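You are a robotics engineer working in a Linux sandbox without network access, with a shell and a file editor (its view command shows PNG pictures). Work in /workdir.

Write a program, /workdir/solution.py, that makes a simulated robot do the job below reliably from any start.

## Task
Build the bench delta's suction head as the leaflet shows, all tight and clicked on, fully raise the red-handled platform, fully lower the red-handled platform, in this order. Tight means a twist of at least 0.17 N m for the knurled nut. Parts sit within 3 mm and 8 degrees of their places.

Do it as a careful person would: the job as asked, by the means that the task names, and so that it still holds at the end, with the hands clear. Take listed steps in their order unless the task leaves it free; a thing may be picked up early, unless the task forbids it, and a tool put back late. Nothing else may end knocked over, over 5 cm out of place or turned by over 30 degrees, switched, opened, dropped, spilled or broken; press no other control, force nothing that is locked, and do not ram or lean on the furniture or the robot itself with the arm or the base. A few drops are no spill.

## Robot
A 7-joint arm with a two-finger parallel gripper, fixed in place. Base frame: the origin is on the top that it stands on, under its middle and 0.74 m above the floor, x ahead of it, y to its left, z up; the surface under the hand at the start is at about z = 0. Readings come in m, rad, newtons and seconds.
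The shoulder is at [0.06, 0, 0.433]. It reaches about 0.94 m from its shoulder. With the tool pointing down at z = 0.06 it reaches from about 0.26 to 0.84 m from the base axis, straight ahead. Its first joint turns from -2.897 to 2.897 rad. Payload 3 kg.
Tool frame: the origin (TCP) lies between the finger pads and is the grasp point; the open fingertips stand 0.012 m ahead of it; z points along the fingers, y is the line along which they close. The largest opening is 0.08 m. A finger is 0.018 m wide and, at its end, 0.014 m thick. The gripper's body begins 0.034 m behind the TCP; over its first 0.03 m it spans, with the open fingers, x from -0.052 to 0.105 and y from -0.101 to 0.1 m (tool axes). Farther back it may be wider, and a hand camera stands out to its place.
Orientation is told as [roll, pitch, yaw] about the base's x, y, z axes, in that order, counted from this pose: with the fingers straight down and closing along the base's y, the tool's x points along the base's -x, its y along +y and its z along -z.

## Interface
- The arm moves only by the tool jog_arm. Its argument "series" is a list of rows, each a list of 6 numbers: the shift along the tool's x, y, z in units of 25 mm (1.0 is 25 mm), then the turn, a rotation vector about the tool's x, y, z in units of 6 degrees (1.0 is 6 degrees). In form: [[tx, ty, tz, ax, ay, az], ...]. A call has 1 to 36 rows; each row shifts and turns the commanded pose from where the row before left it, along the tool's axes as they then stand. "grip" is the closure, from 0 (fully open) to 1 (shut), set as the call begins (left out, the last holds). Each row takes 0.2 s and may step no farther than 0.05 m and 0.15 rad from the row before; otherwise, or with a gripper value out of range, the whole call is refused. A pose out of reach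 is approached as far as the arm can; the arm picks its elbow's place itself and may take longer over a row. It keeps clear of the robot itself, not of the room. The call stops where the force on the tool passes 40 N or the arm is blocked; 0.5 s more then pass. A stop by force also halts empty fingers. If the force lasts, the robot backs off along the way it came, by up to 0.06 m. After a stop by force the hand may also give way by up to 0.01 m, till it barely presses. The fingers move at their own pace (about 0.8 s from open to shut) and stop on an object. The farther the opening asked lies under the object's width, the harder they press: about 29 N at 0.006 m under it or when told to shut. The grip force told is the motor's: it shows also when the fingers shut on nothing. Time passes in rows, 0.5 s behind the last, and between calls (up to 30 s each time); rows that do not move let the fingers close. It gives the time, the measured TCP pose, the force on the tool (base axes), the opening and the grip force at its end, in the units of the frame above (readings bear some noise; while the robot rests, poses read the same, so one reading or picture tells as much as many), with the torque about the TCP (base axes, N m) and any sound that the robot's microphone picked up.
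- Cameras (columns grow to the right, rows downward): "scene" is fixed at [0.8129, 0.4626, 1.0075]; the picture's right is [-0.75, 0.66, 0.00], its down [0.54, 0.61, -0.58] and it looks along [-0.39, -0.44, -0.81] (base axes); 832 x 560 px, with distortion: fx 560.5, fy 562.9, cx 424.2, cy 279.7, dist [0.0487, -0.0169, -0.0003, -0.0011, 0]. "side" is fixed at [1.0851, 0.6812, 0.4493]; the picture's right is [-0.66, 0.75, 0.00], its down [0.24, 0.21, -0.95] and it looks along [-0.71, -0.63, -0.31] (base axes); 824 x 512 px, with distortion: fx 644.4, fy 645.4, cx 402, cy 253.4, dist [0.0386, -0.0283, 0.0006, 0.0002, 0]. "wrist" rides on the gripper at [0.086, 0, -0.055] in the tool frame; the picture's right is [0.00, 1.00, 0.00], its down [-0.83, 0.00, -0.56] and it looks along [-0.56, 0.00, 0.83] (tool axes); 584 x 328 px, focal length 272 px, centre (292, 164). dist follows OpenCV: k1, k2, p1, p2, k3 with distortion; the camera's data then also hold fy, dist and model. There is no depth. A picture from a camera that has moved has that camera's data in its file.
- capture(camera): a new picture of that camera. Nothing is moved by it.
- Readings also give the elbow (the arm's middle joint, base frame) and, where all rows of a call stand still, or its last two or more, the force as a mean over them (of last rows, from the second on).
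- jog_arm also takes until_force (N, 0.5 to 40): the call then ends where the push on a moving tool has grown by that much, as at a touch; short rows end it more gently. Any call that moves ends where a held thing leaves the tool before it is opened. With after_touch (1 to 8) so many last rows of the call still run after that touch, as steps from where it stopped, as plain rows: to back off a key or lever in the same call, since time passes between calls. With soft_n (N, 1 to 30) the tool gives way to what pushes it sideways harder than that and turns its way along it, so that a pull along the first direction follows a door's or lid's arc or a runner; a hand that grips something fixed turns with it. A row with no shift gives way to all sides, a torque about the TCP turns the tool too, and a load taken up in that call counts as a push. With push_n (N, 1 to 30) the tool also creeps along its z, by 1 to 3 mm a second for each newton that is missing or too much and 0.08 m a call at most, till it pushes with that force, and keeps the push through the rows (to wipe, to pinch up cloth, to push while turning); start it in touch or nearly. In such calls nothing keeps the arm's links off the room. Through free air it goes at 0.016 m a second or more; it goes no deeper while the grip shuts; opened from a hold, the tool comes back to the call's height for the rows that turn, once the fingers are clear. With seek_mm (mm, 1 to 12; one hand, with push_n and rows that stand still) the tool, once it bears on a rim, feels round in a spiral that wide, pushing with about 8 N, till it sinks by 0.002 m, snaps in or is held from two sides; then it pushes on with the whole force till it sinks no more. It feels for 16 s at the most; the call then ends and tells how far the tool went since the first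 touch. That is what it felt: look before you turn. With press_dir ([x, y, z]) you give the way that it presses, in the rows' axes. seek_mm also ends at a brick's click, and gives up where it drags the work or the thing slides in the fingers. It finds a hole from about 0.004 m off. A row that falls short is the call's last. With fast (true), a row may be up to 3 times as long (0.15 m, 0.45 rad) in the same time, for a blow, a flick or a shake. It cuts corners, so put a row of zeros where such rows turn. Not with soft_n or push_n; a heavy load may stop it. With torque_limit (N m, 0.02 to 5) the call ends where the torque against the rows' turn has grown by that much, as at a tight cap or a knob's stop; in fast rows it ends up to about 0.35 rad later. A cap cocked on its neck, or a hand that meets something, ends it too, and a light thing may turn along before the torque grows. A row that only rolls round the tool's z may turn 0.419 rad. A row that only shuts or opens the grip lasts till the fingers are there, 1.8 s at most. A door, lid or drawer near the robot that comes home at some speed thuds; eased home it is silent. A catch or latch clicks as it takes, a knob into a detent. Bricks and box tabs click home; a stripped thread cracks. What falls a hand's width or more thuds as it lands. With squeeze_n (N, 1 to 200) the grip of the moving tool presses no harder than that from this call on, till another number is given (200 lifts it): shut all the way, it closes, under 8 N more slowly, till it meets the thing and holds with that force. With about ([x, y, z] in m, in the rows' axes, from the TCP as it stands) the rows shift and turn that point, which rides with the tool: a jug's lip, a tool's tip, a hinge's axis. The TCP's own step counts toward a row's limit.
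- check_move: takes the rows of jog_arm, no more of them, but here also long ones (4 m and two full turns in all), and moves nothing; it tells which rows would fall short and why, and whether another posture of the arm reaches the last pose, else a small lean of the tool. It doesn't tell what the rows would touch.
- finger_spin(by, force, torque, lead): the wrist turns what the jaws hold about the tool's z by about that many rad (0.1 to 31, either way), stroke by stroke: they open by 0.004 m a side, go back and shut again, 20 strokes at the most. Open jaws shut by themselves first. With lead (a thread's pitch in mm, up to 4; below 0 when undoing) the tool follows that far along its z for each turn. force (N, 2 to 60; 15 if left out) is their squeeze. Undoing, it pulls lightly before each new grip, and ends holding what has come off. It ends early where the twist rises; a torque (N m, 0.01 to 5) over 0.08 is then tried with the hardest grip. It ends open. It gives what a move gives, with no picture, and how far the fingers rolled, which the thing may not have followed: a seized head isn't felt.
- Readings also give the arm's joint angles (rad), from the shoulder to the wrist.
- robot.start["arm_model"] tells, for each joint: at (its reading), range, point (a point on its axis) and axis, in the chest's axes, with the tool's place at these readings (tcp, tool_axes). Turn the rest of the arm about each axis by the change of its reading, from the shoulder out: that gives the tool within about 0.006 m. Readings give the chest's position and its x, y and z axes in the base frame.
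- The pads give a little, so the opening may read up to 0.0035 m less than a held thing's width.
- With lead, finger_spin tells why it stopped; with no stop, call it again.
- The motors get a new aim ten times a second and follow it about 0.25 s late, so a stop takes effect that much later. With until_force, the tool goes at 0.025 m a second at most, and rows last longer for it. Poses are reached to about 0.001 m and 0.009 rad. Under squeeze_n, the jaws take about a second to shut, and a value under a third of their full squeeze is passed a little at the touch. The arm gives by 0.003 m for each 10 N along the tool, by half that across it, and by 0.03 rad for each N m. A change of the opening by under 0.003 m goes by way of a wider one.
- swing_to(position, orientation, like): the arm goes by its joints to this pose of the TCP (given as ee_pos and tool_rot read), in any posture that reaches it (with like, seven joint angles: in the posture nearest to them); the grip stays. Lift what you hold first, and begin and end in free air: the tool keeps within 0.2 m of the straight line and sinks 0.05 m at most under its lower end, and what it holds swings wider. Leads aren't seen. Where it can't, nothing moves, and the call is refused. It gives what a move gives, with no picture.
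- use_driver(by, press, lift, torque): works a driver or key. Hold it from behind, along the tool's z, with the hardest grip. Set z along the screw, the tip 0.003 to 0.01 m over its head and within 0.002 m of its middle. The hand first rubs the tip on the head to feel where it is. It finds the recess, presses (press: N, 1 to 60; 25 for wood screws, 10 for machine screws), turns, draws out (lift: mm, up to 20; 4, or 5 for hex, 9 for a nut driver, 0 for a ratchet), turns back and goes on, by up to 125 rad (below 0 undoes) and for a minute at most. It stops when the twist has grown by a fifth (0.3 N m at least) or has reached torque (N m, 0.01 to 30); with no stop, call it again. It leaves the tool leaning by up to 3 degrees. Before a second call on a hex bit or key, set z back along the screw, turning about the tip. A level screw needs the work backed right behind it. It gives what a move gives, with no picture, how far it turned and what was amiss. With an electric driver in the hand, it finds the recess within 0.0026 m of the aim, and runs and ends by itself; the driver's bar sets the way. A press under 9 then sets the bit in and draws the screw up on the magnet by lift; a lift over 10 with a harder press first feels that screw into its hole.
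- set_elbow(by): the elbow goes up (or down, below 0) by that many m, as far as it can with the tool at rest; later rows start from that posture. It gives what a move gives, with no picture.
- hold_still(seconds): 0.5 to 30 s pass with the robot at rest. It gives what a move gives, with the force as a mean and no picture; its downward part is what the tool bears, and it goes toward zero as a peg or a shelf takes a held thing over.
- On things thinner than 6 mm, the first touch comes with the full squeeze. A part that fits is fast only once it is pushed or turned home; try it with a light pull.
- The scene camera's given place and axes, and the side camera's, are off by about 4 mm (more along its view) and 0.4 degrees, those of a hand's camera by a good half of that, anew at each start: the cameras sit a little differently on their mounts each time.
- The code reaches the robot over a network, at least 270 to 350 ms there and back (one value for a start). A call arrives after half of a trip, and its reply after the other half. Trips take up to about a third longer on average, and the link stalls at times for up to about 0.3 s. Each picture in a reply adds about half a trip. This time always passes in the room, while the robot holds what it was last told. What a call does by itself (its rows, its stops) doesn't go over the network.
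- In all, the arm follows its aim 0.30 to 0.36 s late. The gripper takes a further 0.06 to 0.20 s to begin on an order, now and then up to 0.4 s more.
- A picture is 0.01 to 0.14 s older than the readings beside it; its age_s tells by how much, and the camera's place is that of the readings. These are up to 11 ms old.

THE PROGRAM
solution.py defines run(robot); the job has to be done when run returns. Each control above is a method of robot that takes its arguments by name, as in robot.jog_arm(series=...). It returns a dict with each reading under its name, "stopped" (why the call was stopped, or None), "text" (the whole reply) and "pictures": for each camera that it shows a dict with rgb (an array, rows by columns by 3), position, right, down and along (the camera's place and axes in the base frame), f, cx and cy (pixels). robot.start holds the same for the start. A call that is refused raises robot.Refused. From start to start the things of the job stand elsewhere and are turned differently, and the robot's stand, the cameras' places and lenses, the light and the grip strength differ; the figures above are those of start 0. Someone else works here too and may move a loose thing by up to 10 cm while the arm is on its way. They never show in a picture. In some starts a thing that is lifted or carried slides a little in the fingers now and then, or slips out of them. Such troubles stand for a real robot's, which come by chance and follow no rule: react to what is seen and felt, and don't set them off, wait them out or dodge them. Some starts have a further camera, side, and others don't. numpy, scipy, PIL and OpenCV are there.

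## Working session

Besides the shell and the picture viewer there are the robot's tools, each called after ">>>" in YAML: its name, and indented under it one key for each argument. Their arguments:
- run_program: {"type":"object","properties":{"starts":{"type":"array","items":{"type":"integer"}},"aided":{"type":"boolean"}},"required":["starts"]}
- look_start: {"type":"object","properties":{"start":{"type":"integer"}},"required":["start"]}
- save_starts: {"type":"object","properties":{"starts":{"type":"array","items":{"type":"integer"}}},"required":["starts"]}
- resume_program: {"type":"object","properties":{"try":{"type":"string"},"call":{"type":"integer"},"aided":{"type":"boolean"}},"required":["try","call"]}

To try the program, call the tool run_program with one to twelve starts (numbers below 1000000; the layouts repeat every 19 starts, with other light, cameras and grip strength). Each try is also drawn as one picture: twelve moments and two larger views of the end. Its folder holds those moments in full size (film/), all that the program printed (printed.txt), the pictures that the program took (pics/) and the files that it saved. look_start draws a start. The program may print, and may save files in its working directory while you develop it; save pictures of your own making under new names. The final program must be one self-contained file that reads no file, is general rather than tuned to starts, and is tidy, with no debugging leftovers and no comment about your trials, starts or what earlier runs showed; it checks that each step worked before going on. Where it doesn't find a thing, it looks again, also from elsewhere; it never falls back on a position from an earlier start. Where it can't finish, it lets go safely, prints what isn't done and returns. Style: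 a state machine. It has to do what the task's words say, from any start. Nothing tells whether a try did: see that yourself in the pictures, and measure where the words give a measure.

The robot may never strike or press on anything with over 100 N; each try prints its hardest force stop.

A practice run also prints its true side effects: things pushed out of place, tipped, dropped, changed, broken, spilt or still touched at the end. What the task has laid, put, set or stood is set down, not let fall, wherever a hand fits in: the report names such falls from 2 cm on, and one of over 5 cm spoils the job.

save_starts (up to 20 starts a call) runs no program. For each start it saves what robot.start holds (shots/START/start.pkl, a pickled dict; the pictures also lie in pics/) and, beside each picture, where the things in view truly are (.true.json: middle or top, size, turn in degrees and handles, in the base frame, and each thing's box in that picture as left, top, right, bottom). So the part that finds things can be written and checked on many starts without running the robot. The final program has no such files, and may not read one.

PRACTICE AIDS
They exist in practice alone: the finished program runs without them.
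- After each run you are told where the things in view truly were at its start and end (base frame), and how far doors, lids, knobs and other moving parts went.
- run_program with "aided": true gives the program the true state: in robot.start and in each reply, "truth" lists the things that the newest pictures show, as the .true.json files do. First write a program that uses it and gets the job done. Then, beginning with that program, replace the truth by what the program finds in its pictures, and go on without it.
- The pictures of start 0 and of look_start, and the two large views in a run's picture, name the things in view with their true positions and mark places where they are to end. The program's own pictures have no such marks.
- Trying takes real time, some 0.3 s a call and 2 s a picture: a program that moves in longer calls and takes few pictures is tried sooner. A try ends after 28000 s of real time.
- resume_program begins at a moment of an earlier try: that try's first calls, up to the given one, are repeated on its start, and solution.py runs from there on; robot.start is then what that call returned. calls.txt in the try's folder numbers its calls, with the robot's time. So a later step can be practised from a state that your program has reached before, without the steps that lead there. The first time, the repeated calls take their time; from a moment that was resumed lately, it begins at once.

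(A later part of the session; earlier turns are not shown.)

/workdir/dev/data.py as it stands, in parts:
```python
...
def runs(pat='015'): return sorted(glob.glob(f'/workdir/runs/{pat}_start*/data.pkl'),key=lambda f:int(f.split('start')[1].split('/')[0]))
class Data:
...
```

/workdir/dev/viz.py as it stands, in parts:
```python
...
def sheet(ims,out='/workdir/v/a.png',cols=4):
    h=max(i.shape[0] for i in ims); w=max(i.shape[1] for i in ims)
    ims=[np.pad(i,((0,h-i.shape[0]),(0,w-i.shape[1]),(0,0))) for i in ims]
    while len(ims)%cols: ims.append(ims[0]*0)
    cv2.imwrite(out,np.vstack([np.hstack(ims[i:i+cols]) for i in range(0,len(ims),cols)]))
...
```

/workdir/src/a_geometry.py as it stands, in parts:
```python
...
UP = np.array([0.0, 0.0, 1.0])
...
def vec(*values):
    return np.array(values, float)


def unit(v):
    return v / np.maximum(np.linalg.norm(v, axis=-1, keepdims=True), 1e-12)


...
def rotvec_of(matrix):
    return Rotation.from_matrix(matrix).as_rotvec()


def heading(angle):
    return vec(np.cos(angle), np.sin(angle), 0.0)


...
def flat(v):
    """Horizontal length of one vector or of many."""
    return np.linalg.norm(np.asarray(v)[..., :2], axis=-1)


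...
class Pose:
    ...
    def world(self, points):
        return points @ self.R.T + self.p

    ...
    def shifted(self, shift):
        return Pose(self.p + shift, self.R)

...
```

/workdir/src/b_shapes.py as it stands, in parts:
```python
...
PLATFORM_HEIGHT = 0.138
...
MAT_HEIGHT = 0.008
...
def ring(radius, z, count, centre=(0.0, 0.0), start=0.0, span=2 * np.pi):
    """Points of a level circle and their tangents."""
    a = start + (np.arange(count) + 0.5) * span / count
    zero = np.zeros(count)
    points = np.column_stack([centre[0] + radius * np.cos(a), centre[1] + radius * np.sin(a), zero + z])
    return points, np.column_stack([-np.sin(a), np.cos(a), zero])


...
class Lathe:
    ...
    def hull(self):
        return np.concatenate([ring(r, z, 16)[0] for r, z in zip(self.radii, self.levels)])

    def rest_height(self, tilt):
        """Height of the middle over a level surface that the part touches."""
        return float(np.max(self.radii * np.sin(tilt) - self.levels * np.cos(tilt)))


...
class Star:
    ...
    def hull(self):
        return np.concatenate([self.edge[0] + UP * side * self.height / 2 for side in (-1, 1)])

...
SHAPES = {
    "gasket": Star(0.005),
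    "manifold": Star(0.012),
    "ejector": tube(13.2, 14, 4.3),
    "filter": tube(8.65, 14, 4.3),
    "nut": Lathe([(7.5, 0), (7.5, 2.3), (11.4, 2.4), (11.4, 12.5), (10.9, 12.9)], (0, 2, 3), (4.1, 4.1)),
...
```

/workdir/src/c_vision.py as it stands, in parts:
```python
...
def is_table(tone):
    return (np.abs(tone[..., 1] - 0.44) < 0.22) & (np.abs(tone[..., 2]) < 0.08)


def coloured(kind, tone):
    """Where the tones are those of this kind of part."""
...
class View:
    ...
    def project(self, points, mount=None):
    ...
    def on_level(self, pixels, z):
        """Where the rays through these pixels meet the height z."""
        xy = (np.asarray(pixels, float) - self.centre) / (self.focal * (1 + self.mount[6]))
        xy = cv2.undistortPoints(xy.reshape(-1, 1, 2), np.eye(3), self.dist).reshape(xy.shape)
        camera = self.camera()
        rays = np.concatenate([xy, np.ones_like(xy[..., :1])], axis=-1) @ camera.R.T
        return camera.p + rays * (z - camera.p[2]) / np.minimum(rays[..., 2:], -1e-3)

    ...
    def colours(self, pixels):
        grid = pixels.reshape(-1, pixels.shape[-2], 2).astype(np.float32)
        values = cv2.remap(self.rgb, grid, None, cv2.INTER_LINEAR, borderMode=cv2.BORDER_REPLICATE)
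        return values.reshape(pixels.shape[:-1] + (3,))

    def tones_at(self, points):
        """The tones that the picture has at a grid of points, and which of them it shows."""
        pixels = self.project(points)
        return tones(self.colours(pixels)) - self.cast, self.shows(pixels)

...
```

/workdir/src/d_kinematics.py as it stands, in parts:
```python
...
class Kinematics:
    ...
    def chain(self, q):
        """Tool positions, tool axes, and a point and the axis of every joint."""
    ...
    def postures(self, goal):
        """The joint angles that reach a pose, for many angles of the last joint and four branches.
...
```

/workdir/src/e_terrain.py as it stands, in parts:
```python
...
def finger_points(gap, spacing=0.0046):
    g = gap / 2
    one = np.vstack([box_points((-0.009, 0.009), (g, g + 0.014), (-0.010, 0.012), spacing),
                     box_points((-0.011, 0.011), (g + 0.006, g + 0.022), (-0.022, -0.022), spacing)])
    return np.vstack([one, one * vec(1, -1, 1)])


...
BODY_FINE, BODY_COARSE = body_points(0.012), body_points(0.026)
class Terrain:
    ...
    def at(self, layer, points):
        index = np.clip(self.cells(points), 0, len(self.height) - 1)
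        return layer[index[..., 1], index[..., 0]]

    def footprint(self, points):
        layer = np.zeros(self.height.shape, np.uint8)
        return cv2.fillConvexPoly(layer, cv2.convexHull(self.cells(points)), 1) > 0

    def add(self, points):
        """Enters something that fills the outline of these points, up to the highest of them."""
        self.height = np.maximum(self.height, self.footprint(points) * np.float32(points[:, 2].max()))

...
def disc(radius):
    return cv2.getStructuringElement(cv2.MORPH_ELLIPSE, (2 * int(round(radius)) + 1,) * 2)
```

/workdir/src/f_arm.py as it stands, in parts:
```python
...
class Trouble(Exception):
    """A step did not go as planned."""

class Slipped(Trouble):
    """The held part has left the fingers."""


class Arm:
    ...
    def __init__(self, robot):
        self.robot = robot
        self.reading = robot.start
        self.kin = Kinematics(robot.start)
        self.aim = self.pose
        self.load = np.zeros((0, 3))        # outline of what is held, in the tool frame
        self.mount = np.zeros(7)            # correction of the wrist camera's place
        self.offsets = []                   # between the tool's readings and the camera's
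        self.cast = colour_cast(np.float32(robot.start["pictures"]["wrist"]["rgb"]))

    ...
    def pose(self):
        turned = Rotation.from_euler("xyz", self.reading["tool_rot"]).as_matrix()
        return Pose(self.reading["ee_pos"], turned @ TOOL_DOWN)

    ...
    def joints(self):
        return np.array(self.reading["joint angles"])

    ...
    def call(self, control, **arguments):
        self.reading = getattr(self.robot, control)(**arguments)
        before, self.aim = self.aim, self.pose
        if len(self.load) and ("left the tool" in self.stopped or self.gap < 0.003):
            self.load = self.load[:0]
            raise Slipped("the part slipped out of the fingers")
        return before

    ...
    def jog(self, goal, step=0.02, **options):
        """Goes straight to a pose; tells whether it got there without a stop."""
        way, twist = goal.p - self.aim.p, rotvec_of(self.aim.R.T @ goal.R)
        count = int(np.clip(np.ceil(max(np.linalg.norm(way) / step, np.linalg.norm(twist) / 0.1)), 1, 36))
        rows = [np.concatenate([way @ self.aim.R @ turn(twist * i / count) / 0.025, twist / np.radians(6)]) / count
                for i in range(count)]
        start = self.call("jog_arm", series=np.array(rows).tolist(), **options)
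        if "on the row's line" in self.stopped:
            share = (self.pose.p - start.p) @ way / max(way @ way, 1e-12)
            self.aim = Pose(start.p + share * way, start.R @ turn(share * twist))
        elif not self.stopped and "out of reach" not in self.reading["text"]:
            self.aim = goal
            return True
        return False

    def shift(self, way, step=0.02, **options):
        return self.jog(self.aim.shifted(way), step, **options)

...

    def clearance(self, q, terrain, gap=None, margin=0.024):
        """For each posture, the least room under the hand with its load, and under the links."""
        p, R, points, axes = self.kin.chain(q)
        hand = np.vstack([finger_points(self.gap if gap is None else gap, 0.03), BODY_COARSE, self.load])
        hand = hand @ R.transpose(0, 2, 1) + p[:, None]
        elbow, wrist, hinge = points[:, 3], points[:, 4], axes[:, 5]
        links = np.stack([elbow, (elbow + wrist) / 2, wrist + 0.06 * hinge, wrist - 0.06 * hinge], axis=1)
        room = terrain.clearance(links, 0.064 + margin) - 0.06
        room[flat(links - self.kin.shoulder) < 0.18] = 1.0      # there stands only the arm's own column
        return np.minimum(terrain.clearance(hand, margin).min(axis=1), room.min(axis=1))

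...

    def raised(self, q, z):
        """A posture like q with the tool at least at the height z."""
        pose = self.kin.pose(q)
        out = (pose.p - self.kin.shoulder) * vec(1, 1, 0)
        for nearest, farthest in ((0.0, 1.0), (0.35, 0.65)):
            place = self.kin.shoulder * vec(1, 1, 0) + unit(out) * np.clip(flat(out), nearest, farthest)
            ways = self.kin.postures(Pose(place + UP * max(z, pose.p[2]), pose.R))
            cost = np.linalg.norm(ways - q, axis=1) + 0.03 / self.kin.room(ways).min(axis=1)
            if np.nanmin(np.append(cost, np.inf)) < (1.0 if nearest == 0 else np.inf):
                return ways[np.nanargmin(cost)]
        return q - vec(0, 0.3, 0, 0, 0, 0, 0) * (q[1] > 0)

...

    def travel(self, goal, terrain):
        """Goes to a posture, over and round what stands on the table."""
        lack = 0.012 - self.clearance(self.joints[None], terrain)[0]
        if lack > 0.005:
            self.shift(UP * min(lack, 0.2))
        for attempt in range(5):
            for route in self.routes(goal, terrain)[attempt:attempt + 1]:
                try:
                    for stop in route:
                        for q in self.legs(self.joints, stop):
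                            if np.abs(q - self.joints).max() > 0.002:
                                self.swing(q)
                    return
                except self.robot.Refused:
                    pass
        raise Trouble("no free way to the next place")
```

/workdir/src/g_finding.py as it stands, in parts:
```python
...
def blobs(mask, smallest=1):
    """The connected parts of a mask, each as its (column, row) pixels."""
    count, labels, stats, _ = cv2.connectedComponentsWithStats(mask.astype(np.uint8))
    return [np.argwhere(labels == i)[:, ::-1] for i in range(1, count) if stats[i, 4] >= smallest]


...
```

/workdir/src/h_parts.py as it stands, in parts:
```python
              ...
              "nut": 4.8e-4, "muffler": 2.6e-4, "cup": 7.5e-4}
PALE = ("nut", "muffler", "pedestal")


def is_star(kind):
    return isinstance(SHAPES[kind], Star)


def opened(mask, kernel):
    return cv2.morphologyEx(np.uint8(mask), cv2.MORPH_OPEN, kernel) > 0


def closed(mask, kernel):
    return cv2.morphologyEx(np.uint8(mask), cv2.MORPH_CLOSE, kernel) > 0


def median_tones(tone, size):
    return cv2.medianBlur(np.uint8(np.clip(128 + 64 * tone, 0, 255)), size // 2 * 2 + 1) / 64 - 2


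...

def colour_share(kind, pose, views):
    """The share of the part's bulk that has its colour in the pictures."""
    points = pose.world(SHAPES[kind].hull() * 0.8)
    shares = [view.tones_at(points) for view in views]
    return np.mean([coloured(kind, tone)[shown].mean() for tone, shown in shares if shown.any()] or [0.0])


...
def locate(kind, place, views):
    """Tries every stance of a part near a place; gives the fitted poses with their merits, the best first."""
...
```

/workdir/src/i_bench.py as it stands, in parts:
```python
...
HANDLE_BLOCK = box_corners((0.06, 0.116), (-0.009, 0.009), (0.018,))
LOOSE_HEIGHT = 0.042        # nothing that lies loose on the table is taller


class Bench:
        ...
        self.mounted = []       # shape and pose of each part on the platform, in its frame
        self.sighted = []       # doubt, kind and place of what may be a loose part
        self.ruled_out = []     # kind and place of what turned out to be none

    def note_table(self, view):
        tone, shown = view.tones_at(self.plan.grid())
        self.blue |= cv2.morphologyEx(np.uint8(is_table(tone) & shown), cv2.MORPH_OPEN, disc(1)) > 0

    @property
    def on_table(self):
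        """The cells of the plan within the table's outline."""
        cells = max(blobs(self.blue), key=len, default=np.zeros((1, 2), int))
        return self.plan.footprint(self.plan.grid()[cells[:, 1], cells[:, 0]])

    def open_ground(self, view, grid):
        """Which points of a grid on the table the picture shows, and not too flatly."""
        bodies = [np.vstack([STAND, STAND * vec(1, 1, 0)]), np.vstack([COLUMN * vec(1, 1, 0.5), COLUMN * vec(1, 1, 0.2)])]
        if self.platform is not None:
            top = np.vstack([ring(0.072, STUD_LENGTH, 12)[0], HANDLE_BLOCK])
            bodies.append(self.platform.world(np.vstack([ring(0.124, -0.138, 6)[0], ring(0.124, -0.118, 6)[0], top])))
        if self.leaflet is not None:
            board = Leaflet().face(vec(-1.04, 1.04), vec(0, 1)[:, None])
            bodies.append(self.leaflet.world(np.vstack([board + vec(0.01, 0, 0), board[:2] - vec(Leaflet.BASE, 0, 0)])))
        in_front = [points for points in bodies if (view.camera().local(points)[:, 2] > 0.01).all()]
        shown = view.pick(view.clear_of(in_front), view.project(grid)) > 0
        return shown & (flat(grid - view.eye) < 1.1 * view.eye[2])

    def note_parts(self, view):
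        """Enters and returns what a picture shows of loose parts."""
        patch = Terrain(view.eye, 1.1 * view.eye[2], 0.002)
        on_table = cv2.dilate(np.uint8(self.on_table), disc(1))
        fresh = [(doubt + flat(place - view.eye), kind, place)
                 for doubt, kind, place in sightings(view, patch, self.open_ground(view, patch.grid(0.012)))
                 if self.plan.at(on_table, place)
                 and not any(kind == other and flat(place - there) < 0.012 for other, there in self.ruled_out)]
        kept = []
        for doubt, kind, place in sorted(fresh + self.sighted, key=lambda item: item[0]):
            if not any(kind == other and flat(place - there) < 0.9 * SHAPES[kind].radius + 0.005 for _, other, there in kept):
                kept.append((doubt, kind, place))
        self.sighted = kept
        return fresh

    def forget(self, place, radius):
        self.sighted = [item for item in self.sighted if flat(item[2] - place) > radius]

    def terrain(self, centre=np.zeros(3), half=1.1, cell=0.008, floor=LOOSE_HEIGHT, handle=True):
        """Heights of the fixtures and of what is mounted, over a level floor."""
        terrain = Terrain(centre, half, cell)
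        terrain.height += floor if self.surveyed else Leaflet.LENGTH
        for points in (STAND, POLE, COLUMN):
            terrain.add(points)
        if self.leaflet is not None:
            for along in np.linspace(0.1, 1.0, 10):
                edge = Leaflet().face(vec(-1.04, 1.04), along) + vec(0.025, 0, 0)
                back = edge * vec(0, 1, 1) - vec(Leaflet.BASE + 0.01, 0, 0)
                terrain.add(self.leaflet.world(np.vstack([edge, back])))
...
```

```bash
cd /workdir; python - <<'E'
s=open('src/f_arm.py').read()
a=s.index('    def clearance(self, q'); b=s.index('    def raised(self')
s=s[:a]+'''    def hand_points(self, gap=None):
        return np.vstack([finger_points(self.gap if gap is None else gap, 0.03), BODY_COARSE, self.load])

    def link_clearance(self, q, terrain, margin=0.024):
        """For each posture, the least room under the forearm and the wrist."""
        _, _, points, axes = self.kin.chain(q)
        elbow, wrist, hinge = points[:, 3], points[:, 4], axes[:, 5]
        links = np.stack([elbow, (elbow + wrist) / 2, wrist + 0.06 * hinge, wrist - 0.06 * hinge], axis=1)
        room = terrain.clearance(links, 0.064 + margin) - 0.06
        room[flat(links - self.kin.shoulder) < 0.18] = 1.0      # there stands only the arm's own column
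        return room.min(axis=1)

    def clearance(self, q, terrain, margin=0.024):
        """For each posture, the least room under the hand with its load, and under the links."""
        p, R, _, _ = self.kin.chain(q)
        hand = self.hand_points() @ R.transpose(0, 2, 1) + p[:, None]
        return np.minimum(terrain.clearance(hand, margin).min(axis=1), self.link_clearance(q, terrain, margin))

    def posture(self, poses, terrain, roll_room=0.0):
        """The best way to hold the first pose and to go on from it to the others: cost and joints."""
        ways = np.array([self.kin.postures(pose) for pose in poses])
        ways = ways[:, ~np.isnan(ways).any(axis=(0, 2))]
        q = ways[0]
        if not len(q):
            return np.inf, None
        room = self.kin.room(ways).min(axis=0)
        elbow = self.kin.chain(q)[2][:, 3] - self.kin.shoulder
        aside = unit(np.cross(poses[0].p - self.kin.shoulder, UP))
        cost = ((0.02 / room).sum(axis=1) + 3 * np.abs(elbow @ aside) + 6 * np.maximum(0, -elbow[:, 2])
                + np.abs(q) @ vec(0, 0, 0.1, 0, 0.08, 0, 0) + 0.2 * np.ptp(ways, axis=0).max(axis=1)
                + 2 * np.maximum(0, roll_room - room[:, 6]) + 0.04 * np.abs(q - self.joints).max(axis=1))
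        best = np.argsort(cost)[:12]
        free = np.minimum(self.clearance(q[best], terrain), self.link_clearance(ways[-1, best], terrain, 0.016))
        cost = cost[best] + np.where(free < 0.008, np.inf, 0)
        return cost.min(), q[best][cost.argmin()]

    def approach(self, goal, terrain, rise, roll_room=0.0):
        """The best posture in free air from which a pose is reached straight down: cost and joints."""
        rise = max(rise, 0.013 - terrain.clearance(goal.world(self.hand_points()), 0.032).min())
        return self.posture([goal.shifted(UP * rise), goal], terrain, roll_room)

'''+s[b:]
s=s.replace('''    def shift(self, way,''','''    def reach(self, goal, step=0.015):
        """Goes to a pose in free air, and makes up for what the arm falls short by."""
        if not self.jog(goal, step, **({} if len(self.load) else {})):
            raise Trouble(self.stopped or "a pose was out of reach")
        for _ in range(2):
            if np.linalg.norm(self.pose.p - goal.p) > 0.0004 or np.linalg.norm(rotvec_of(self.pose.R.T @ goal.R)) > 0.008:
                self.aim = self.pose
                self.jog(goal, step)

    def shift(self, way,'''.replace(", **({} if len(self.load) else {})",""))
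s=s.replace('''        elif not self.stopped and "out of reach" not in self.reading["text"]:''','''        elif not self.stopped and np.linalg.norm(self.pose.p - goal.p) < 0.006:''')
s=s.replace('''        before, self.aim = self.aim, self.pose
''','''        before, self.aim = self.aim, self.pose
        self.clicked |= any(sound in str(self.reading.get("heard")) for sound in ("snap", "click"))
''')
s=s.replace('''        self.offsets = [] ''','''        self.clicked = False
        self.offsets = [] ''')
s=s.replace('''    def travel(self, goal, terrain):
        """Goes to a posture, over and round what stands on the table."""
        lack = 0.012 - self.clearance(self.joints[None], terrain)[0]
        if lack > 0.005:
            self.shift(UP * min(lack, 0.2))
''','''    def rise(self, terrain):
        """Goes straight up till the hand is in free air."""
        lack = 0.012 - self.clearance(self.joints[None], terrain)[0]
        if lack > 0.005:
            self.shift(UP * min(lack, 0.2), 0.012)

    def travel(self, goal, terrain):
        """Goes to a posture, over and round what stands on the table."""
        self.rise(terrain)
''')
s=s.replace('''        raise Trouble("no free way to the next place")
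''','''        raise Trouble("no free way to the next place")

    def take_up(self, options, terrain):
        """Goes to the cheapest of several postures, each given as (cost, joints, label); gives its label."""
        for cost, q, label in sorted(options, key=lambda option: option[0])[:4]:
            if np.isfinite(cost):
                try:
                    self.travel(q, terrain)
                    return label
                except NoWay:
                    continue
        raise NoWay("no free way to the next place")
''').replace('''                    pass
        raise Trouble("no free way''','''                    pass
        raise NoWay("no free way''')
s=s.replace('''class Slipped(Trouble):''','''class NoWay(Trouble):
    """The arm can't get to a place."""


class Slipped(Trouble):''')
open('src/f_arm.py','w').write(s)

s=open('src/i_bench.py').read()
s+='''
    @property
    def level(self):
        """The height of the table, as the arm's readings have it."""
        return self.platform.p[2] - PLATFORM_HEIGHT

    def ground(self, centre, views, part=None):
        """A fine map of the heights round a place on the table, without the part that is to be taken."""
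        terrain = self.terrain(centre, 0.2, 0.002, floor=0.0)
        grid = terrain.grid(0.009)
        height = np.full(grid.shape[:2], LOOSE_HEIGHT, np.float32)
        for view in reversed(views):
            shown = self.open_ground(view, grid)
            own = np.zeros_like(shown)
            if part is not None:
                for piece in part.shape.pieces():
                    own |= terrain.footprint(view.on_level(view.project(part.pose.world(piece)), 0.009))
                own = cv2.dilate(np.uint8(own), disc(1)) > 0
            height[shown] = relief(view.tones_at(grid)[0], own, terrain.cell)[shown]
        terrain.height = np.maximum(terrain.height, height) + np.float32(self.level)
        for doubt, kind, place in self.sighted:
            if kind == "nut" and doubt < 1.0 and flat(place - centre) > 0.018:
                terrain.add(ring(0.011, 0.024, 8, place[:2])[0])
        return terrain

    def free_spots(self, near, shoulder):
        """Places on the bare table with room all round, the best first."""
        grid = self.plan.grid()
        bare = self.blue & (self.plan.at_heights(self.terrain(floor=0.0)) < 0.01)
        for doubt, _, place in self.sighted:
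            bare &= (doubt > 1.0) | (flat(grid - place) > 0.02)
        room = cv2.distanceTransform(np.uint8(bare), cv2.DIST_L2, 3) * self.plan.cell
        spare = cv2.distanceTransform(np.uint8(bare | ~self.on_table), cv2.DIST_L2, 3) * self.plan.cell
        cost = (10 * np.maximum(0, 0.12 - spare) + 10 * np.maximum(0, 0.07 - room) + flat(grid - near)
                + 6 * np.maximum(0, np.abs(flat(grid - shoulder) - 0.47) - 0.1) + 1e3 * (room < 0.03))
        while cost.min() < 1e3:
            spot = grid.reshape(-1, 3)[cost.argmin()]
            cost += 1e3 * (flat(grid - spot) < 0.07)
            yield spot
'''.replace("self.plan.at_heights(self.terrain(floor=0.0))","fixtures.at(fixtures.height, grid)").replace('''        grid = self.plan.grid()
        bare''','''        grid, fixtures = self.plan.grid(), self.terrain(floor=0.0)
        bare''')
open('src/i_bench.py','w').write(s)

s=open('src/b_shapes.py').read()
s=s.replace('''    def rest_height(self, tilt):
        """Height''','''    def pieces(self):
        """Convex pieces that make up the shape."""
        return [self.hull()]

    def rest_height(self, tilt):
        """Height''')
s=s.replace('''    def rest_height(self, tilt):
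        return self.height / 2 + 0.6''','''    def pieces(self):
        return [np.vstack([ring(self.EYE_RADIUS, z, 12, centre)[0] for centre in ((0, 0), hole[:2])
                           for z in (-self.height / 2, self.height / 2)]) for hole in self.holes[:3]]

    def rest_height(self, tilt):
        return self.height / 2 + 0.6''')
open('src/b_shapes.py','w').write(s)

s=open('src/h_parts.py').read()
s=s.replace('''def colour_share(''','''def relief(tone, own, cell):
    """Heights for a picture laid onto the table: bare table, mat, peg or something taller.

    The cells marked own belong to a part that is left out; they take the height of the ground nearby.
    """
    table = is_table(tone) & ~coloured("ejector", tone)
    light = (tone - median_tones(tone, int(0.07 / cell)))[..., 0]
    flat_grey = (np.abs(tone[..., 2]) < 0.08) & (np.abs(tone[..., 1] - 0.1) < 0.3) & (light < 0.25) & (light > -0.6)
    mat = opened(~table & flat_grey, disc(0.004 / cell))
    mat = closed(cv2.dilate(np.uint8(mat), disc(1)), disc(0.016 / cell))
    height = np.where(mat, MAT_HEIGHT, 0.0)
    for blob in blobs(opened(~table & ~flat_grey & ~own, np.ones((2, 2), np.uint8))):
        small = len(blob) * cell ** 2 < 1e-4
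        height[blob[:, 1], blob[:, 0]] = PEG_HEIGHT if small else LOOSE_HEIGHT - 0.004
    return height


def colour_share(''')
s=s.replace('''PALE = ("nut", "muffler", "pedestal")
''','''PALE = ("nut", "muffler", "pedestal")
PEG_HEIGHT = 0.0155
LOOSE_HEIGHT = 0.042        # nothing that lies loose on the table is taller


class Part:
    """A part on the table, with the close pictures that show it."""

    def __init__(self, kind, pose, views):
        self.kind, self.shape, self.pose, self.views = kind, SHAPES[kind], pose, views

    @property
    def upright(self):
        return self.pose.tilt < (0.35 if is_star(self.kind) else 0.01)
''')
open('src/h_parts.py','w').write(s)
s=open('src/i_bench.py').read()
s=s.replace("LOOSE_HEIGHT = 0.042        # nothing that lies loose on the table is taller\n","")
open('src/i_bench.py','w').write(s)
E
cat > dev/t19.py <<'E'
from data import *
ims=[]
for f in runs():
    D=Data(f)
    for i,(k,t,a,b) in enumerate(D.pairs):
        if (D.n,k) in((0,'filter'),(0,'manifold'),(5,'cup'),(18,'filter'),(16,'nut'),(9,'gasket'),(15,'nut')) and len([1 for x in ims if x[1]==(D.n,k)])<4:
            c=np.array(t['centre'])
            if is_star(k): c=c-0.013*heading(np.radians(t['yaw']+90))
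            p=Part(k,locate(k,c,[a,b])[0][1],[a,b]); T=D.bench.ground(p.pose.p,[a,b],p); g=T.grid(0.009); sl=slice(50,150)
            im=a.colours(a.project(g))[sl,sl,::-1].astype(np.uint8); h=cv2.applyColorMap(np.uint8(np.clip(T.height[sl,sl]/0.045*255,0,255)),cv2.COLORMAP_JET)
            ims+=[(cv2.resize(x,None,fx=1.5,fy=1.5,interpolation=cv2.INTER_NEAREST),(D.n,k)) for x in (im,h)]
sheet([i[0] for i in ims],cols=8)
E
cd dev; python t19.py
```

```text
(no output)
```

View /workdir/v/a.png

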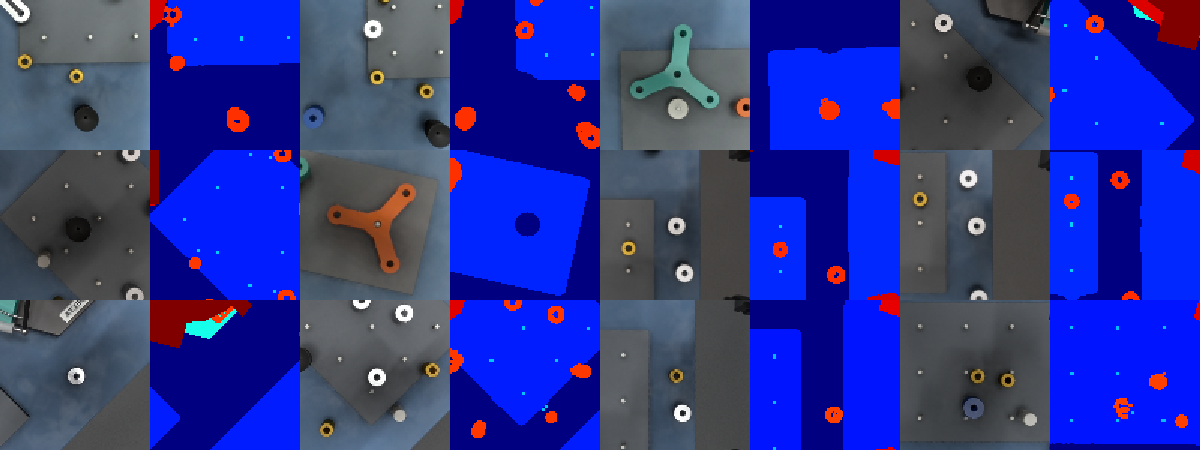

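```bash
cd /workdir; ls; wc -l src/*.py; cat src/a_geometry.py src/b_shapes.py
```

```text
dev
pics
runs
shots
solution.py
src
start0
v
   93 src/a_geometry.py
  176 src/b_shapes.py
  250 src/c_vision.py
   93 src/d_kinematics.py
   72 src/e_terrain.py
  219 src/f_arm.py
   62 src/g_finding.py
  144 src/h_parts.py
  124 src/i_bench.py
   78 src/j_looking.py
 1311 total
import cv2
import numpy as np
from scipy.spatial.transform import Rotation

# ------------------------------------------------------------------ geometry

UP = np.array([0.0, 0.0, 1.0])
TOOL_DOWN = np.diag([-1.0, 1.0, -1.0])


def vec(*values):
    return np.array(values, float)


def unit(v):
    return v / np.maximum(np.linalg.norm(v, axis=-1, keepdims=True), 1e-12)


def turn(rotvec):
    return cv2.Rodrigues(np.asarray(rotvec, float))[0]


def turn_z(angle):
    return turn(UP * angle)


def rotvec_of(matrix):
    return Rotation.from_matrix(matrix).as_rotvec()


def heading(angle):
    return vec(np.cos(angle), np.sin(angle), 0.0)


def bearing(v):
    return float(np.arctan2(v[1], v[0]))


def wrap(angle, period=2 * np.pi):
    return (angle + period / 2) % period - period / 2


def flat(v):
    """Horizontal length of one vector or of many."""
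    return np.linalg.norm(np.asarray(v)[..., :2], axis=-1)


def angle_between(a, b):
    return float(np.arccos(np.clip(unit(a) @ unit(b), -1, 1)))


def turn_onto(a, b):
    """The shortest rotation that takes direction a to direction b."""
    axis = np.cross(a, b)
    if np.linalg.norm(axis) < 1e-9:
        axis = np.cross(a, vec(0.6, 0.8, 0.0) if abs(a[2]) > 0.5 else UP)
    return turn(unit(axis) * angle_between(a, b))


def tool_axes(yaw, lean=0.0):
    """Fingers down, the camera looking towards yaw; lean swings the fingers that way."""
    return turn_z(yaw) @ turn(vec(0, -lean, 0)) @ TOOL_DOWN


class Pose:
    """A rigid placement: position p and axes R."""

    def __init__(self, p, R=None):
        self.p = np.array(p, float)
        self.R = np.eye(3) if R is None else np.array(R, float)

    def __matmul__(self, other):
        return Pose(self.p + self.R @ other.p, self.R @ other.R)

    def inverse(self):
        return Pose(-self.R.T @ self.p, self.R.T)

    def world(self, points):
        return points @ self.R.T + self.p

    def local(self, points):
        return (points - self.p) @ self.R

    def shifted(self, shift):
        return Pose(self.p + shift, self.R)

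    @property
    def axis(self):
        return self.R[:, 2]

    @property
    def tilt(self):
        return angle_between(self.axis, UP)
from a_geometry import *  #dev

# ------------------------------------------------------- shapes of the kit

STUD_CIRCLE = 0.052
STUD_RADIUS = 0.0038
STUD_LENGTH = 0.058
STUD_ANGLES = np.radians([60, 180, 300])     # counted from the red handle
PLATFORM_HEIGHT = 0.138
PLATFORM_APOTHEM = 0.0605
HOLE_RADIUS = 0.0045
MAT_HEIGHT = 0.008
END_OVER_END = Pose(np.zeros(3), np.diag([1, -1, -1]))


def ring(radius, z, count, centre=(0.0, 0.0), start=0.0, span=2 * np.pi):
    """Points of a level circle and their tangents."""
    a = start + (np.arange(count) + 0.5) * span / count
    zero = np.zeros(count)
    points = np.column_stack([centre[0] + radius * np.cos(a), centre[1] + radius * np.sin(a), zero + z])
    return points, np.column_stack([-np.sin(a), np.cos(a), zero])


def segment(a, b, count):
    s = (np.arange(count)[:, None] + 0.5) / count
    return a + s * (b - a), np.tile(unit(b - a), (count, 1))


def flanks(radii, levels, eye, count, centre=(0.0, 0.0)):
    """The outline edges of an upright cone or cylinder as seen from eye."""
    middle = vec(*centre, 0.0)
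    at_eye = radii[0] + (radii[1] - radii[0]) * (eye[2] - levels[0]) / (levels[1] - levels[0])
    if abs(at_eye) >= flat(eye - middle):
        return []
    spread = np.arccos(at_eye / flat(eye - middle))
    sides = [heading(bearing(eye - middle) + side * spread) for side in (-1, 1)]
    return [segment(*(middle + r * side + UP * z for r, z in zip(radii, levels)), count) for side in sides]


def joined(pieces):
    return tuple(np.concatenate(column) for column in zip(*pieces))


class Lathe:
    """A turned part, given in mm. Its frame lies at half height, with z towards the end that goes on top."""

    BASES = (0.0, MAT_HEIGHT / 2, MAT_HEIGHT)

    def __init__(self, profile, rims, bores):
        profile = np.array(profile) / 1000
        self.height = profile[-1, 1]
        self.radii, self.levels = profile[:, 0], profile[:, 1] - self.height / 2
        self.radius = self.radii.max()
        self.rims = joined([ring(self.radii[i], self.levels[i], int(8 + 2400 * self.radii[i])) for i in rims])
        self.bores = [(end, ring(r / 1000, end * self.height / 2, 36)) for end, r in zip((-1, 1), bores) if r]
        self.stances = [np.eye(3), END_OVER_END.R] + [
            turn(heading(a) * tilt) for tilt in np.radians([35, 88]) for a in np.radians(np.arange(0, 360, 20))]

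    def outline(self, eye):
        pieces = [self.rims] + [bore for end, bore in self.bores if end * unit(eye)[2] > 0.35]
        for i in np.flatnonzero(np.diff(self.levels) > 0.003):
            levels = self.levels[i:i + 2]
            pieces += flanks(self.radii[i:i + 2], levels, eye, int(700 * np.ptp(levels)) + 2)
        points, tangents = joined(pieces)
        steps = vec(0.0006, 0.0015, 0.003, 0.005, 0.008, 0.012, 0.017, 0.023)[:, None, None]
        sight = points + steps * unit(eye - points)
        wall = np.interp(sight[..., 2], self.levels, self.radii, left=0, right=0)
        seen = ~(flat(sight) < wall - 0.0002).any(axis=0)
        return points[seen], tangents[seen]

    def hull(self):
        return np.concatenate([ring(r, z, 16)[0] for r, z in zip(self.radii, self.levels)])

    def pieces(self):
        """Convex pieces that make up the shape."""
        return [self.hull()]

    def rest_height(self, tilt):
        """Height of the middle over a level surface that the part touches."""
        return float(np.max(self.radii * np.sin(tilt) - self.levels * np.cos(tilt)))


def tube(radius, height, bore):
    profile = [(radius - 0.5, 0), (radius, 0.4), (radius, height - 0.4), (radius - 0.5, height)]
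    return Lathe(profile, (1, 2), (bore, bore))


class Star:
    """A three-armed plate. Its frame lies at half height, with x along one arm."""

    ARM_HALF_WIDTH = 0.010
    EYE_RADIUS = 0.0118
    BASES = (0.0, MAT_HEIGHT, 0.014, 0.02)

    def __init__(self, height):
        self.height = height
        self.radius = STUD_CIRCLE + self.EYE_RADIUS
        w, neck = self.ARM_HALF_WIDTH, np.arcsin(self.ARM_HALF_WIDTH / self.EYE_RADIUS)
        root, end = 0.0165, STUD_CIRCLE - self.EYE_RADIUS * np.cos(neck)
        arm = joined([segment(vec(root, -w, 0), vec(end, -w, 0), 9),
                      ring(self.EYE_RADIUS, 0, 18, (STUD_CIRCLE, 0), neck - np.pi, 2 * (np.pi - neck)),
                      segment(vec(end, w, 0), vec(root, w, 0), 9),
                      segment(vec(root, w, 0), turn_z(2 * np.pi / 3) @ vec(root, -w, 0), 5)])
        thirds = [turn_z(k * 2 * np.pi / 3) for k in range(3)]
        self.edge = joined([(arm[0] @ R.T, arm[1] @ R.T) for R in thirds])
        self.stances = [turn_z(a) for a in np.radians(np.arange(0, 120, 4))]
        self.holes = np.array([R @ vec(STUD_CIRCLE, 0, 0) for R in thirds] + [np.zeros(3)])

    def outline(self, eye):
        points, tangents = self.edge
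        facing = np.sum(np.cross(tangents, UP) * unit(eye - points), axis=1) > 0.1
        near = np.sign(eye[2]) * self.height / 2
        return joined([(points + UP * near, tangents), (points[facing] - UP * near, tangents[facing])]
                      + [ring(HOLE_RADIUS, near, 12, hole[:2]) for hole in self.holes])

    def hull(self):
        return np.concatenate([self.edge[0] + UP * side * self.height / 2 for side in (-1, 1)])

    def pieces(self):
        return [np.vstack([ring(self.EYE_RADIUS, z, 12, centre)[0] for centre in ((0, 0), hole[:2])
                           for z in (-self.height / 2, self.height / 2)]) for hole in self.holes[:3]]

    def rest_height(self, tilt):
        return self.height / 2 + 0.6 * self.radius * np.sin(tilt)


class Platform:
    """The delta's platform. Its frame lies in the middle of its top, with x towards the handle."""

    studs = np.array([STUD_CIRCLE * heading(a) for a in STUD_ANGLES] + [np.zeros(3)])

    def __init__(self):
        self.covered = np.zeros(4)      # how far up each stud is hidden by parts

    def outline(self, eye):
        pieces = []
        for k in range(6):
            middle = PLATFORM_APOTHEM * heading(np.radians(30 + 60 * k))
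            along = 0.026 * heading(np.radians(120 + 60 * k))
            pieces.append(segment(middle - along, middle + along, 18))
        for stud, covered in zip(self.studs, self.covered):
            low, high = covered + 0.003, STUD_LENGTH - 0.003
            if high > low:
                pieces += flanks([STUD_RADIUS] * 2, (low, high), eye, int(250 * (high - low)) + 2, stud[:2])
                away = bearing(stud - eye)
                pieces.append(ring(STUD_RADIUS - 0.001, STUD_LENGTH, 5, stud[:2], away - 1, 2))
        return joined(pieces)


class Leaflet:
    """The leaning board. Its frame lies in the middle of its foot, with x towards the reader."""

    WIDTH, LENGTH, LEAN, BASE = 0.42, 0.297, np.radians(30), 0.2

    def face(self, across, along):
        """Points of the board, by shares of its half width and of its length."""
        across, along = np.broadcast_arrays(across, along)
        return np.stack([-along * self.LENGTH * np.sin(self.LEAN), across * self.WIDTH / 2,
                         along * self.LENGTH * np.cos(self.LEAN)], axis=-1).reshape(-1, 3)

    def outline(self, eye):
        corners = self.face(vec(-1, 1, 1, -1), vec(0, 0, 1, 1))
        return joined([segment(corners[k - 1], corners[k], 24) for k in range(4)])


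SHAPES = {
    "gasket": Star(0.005),
    "manifold": Star(0.012),
    "ejector": tube(13.2, 14, 4.3),
    "filter": tube(8.65, 14, 4.3),
    "nut": Lathe([(7.5, 0), (7.5, 2.3), (11.4, 2.4), (11.4, 12.5), (10.9, 12.9)], (0, 2, 3), (4.1, 4.1)),
    "muffler": tube(7.8, 21.4, 0),
    "cup": Lathe([(7.7, 0), (7.7, 9), (13.2, 13.2), (10, 16.5), (14, 19.8), (10, 23), (14.75, 28.3)],
                 (0, 2, 4, 6), (4.2, 0)),
    "pedestal": tube(14, 12, 2.5),
}
```

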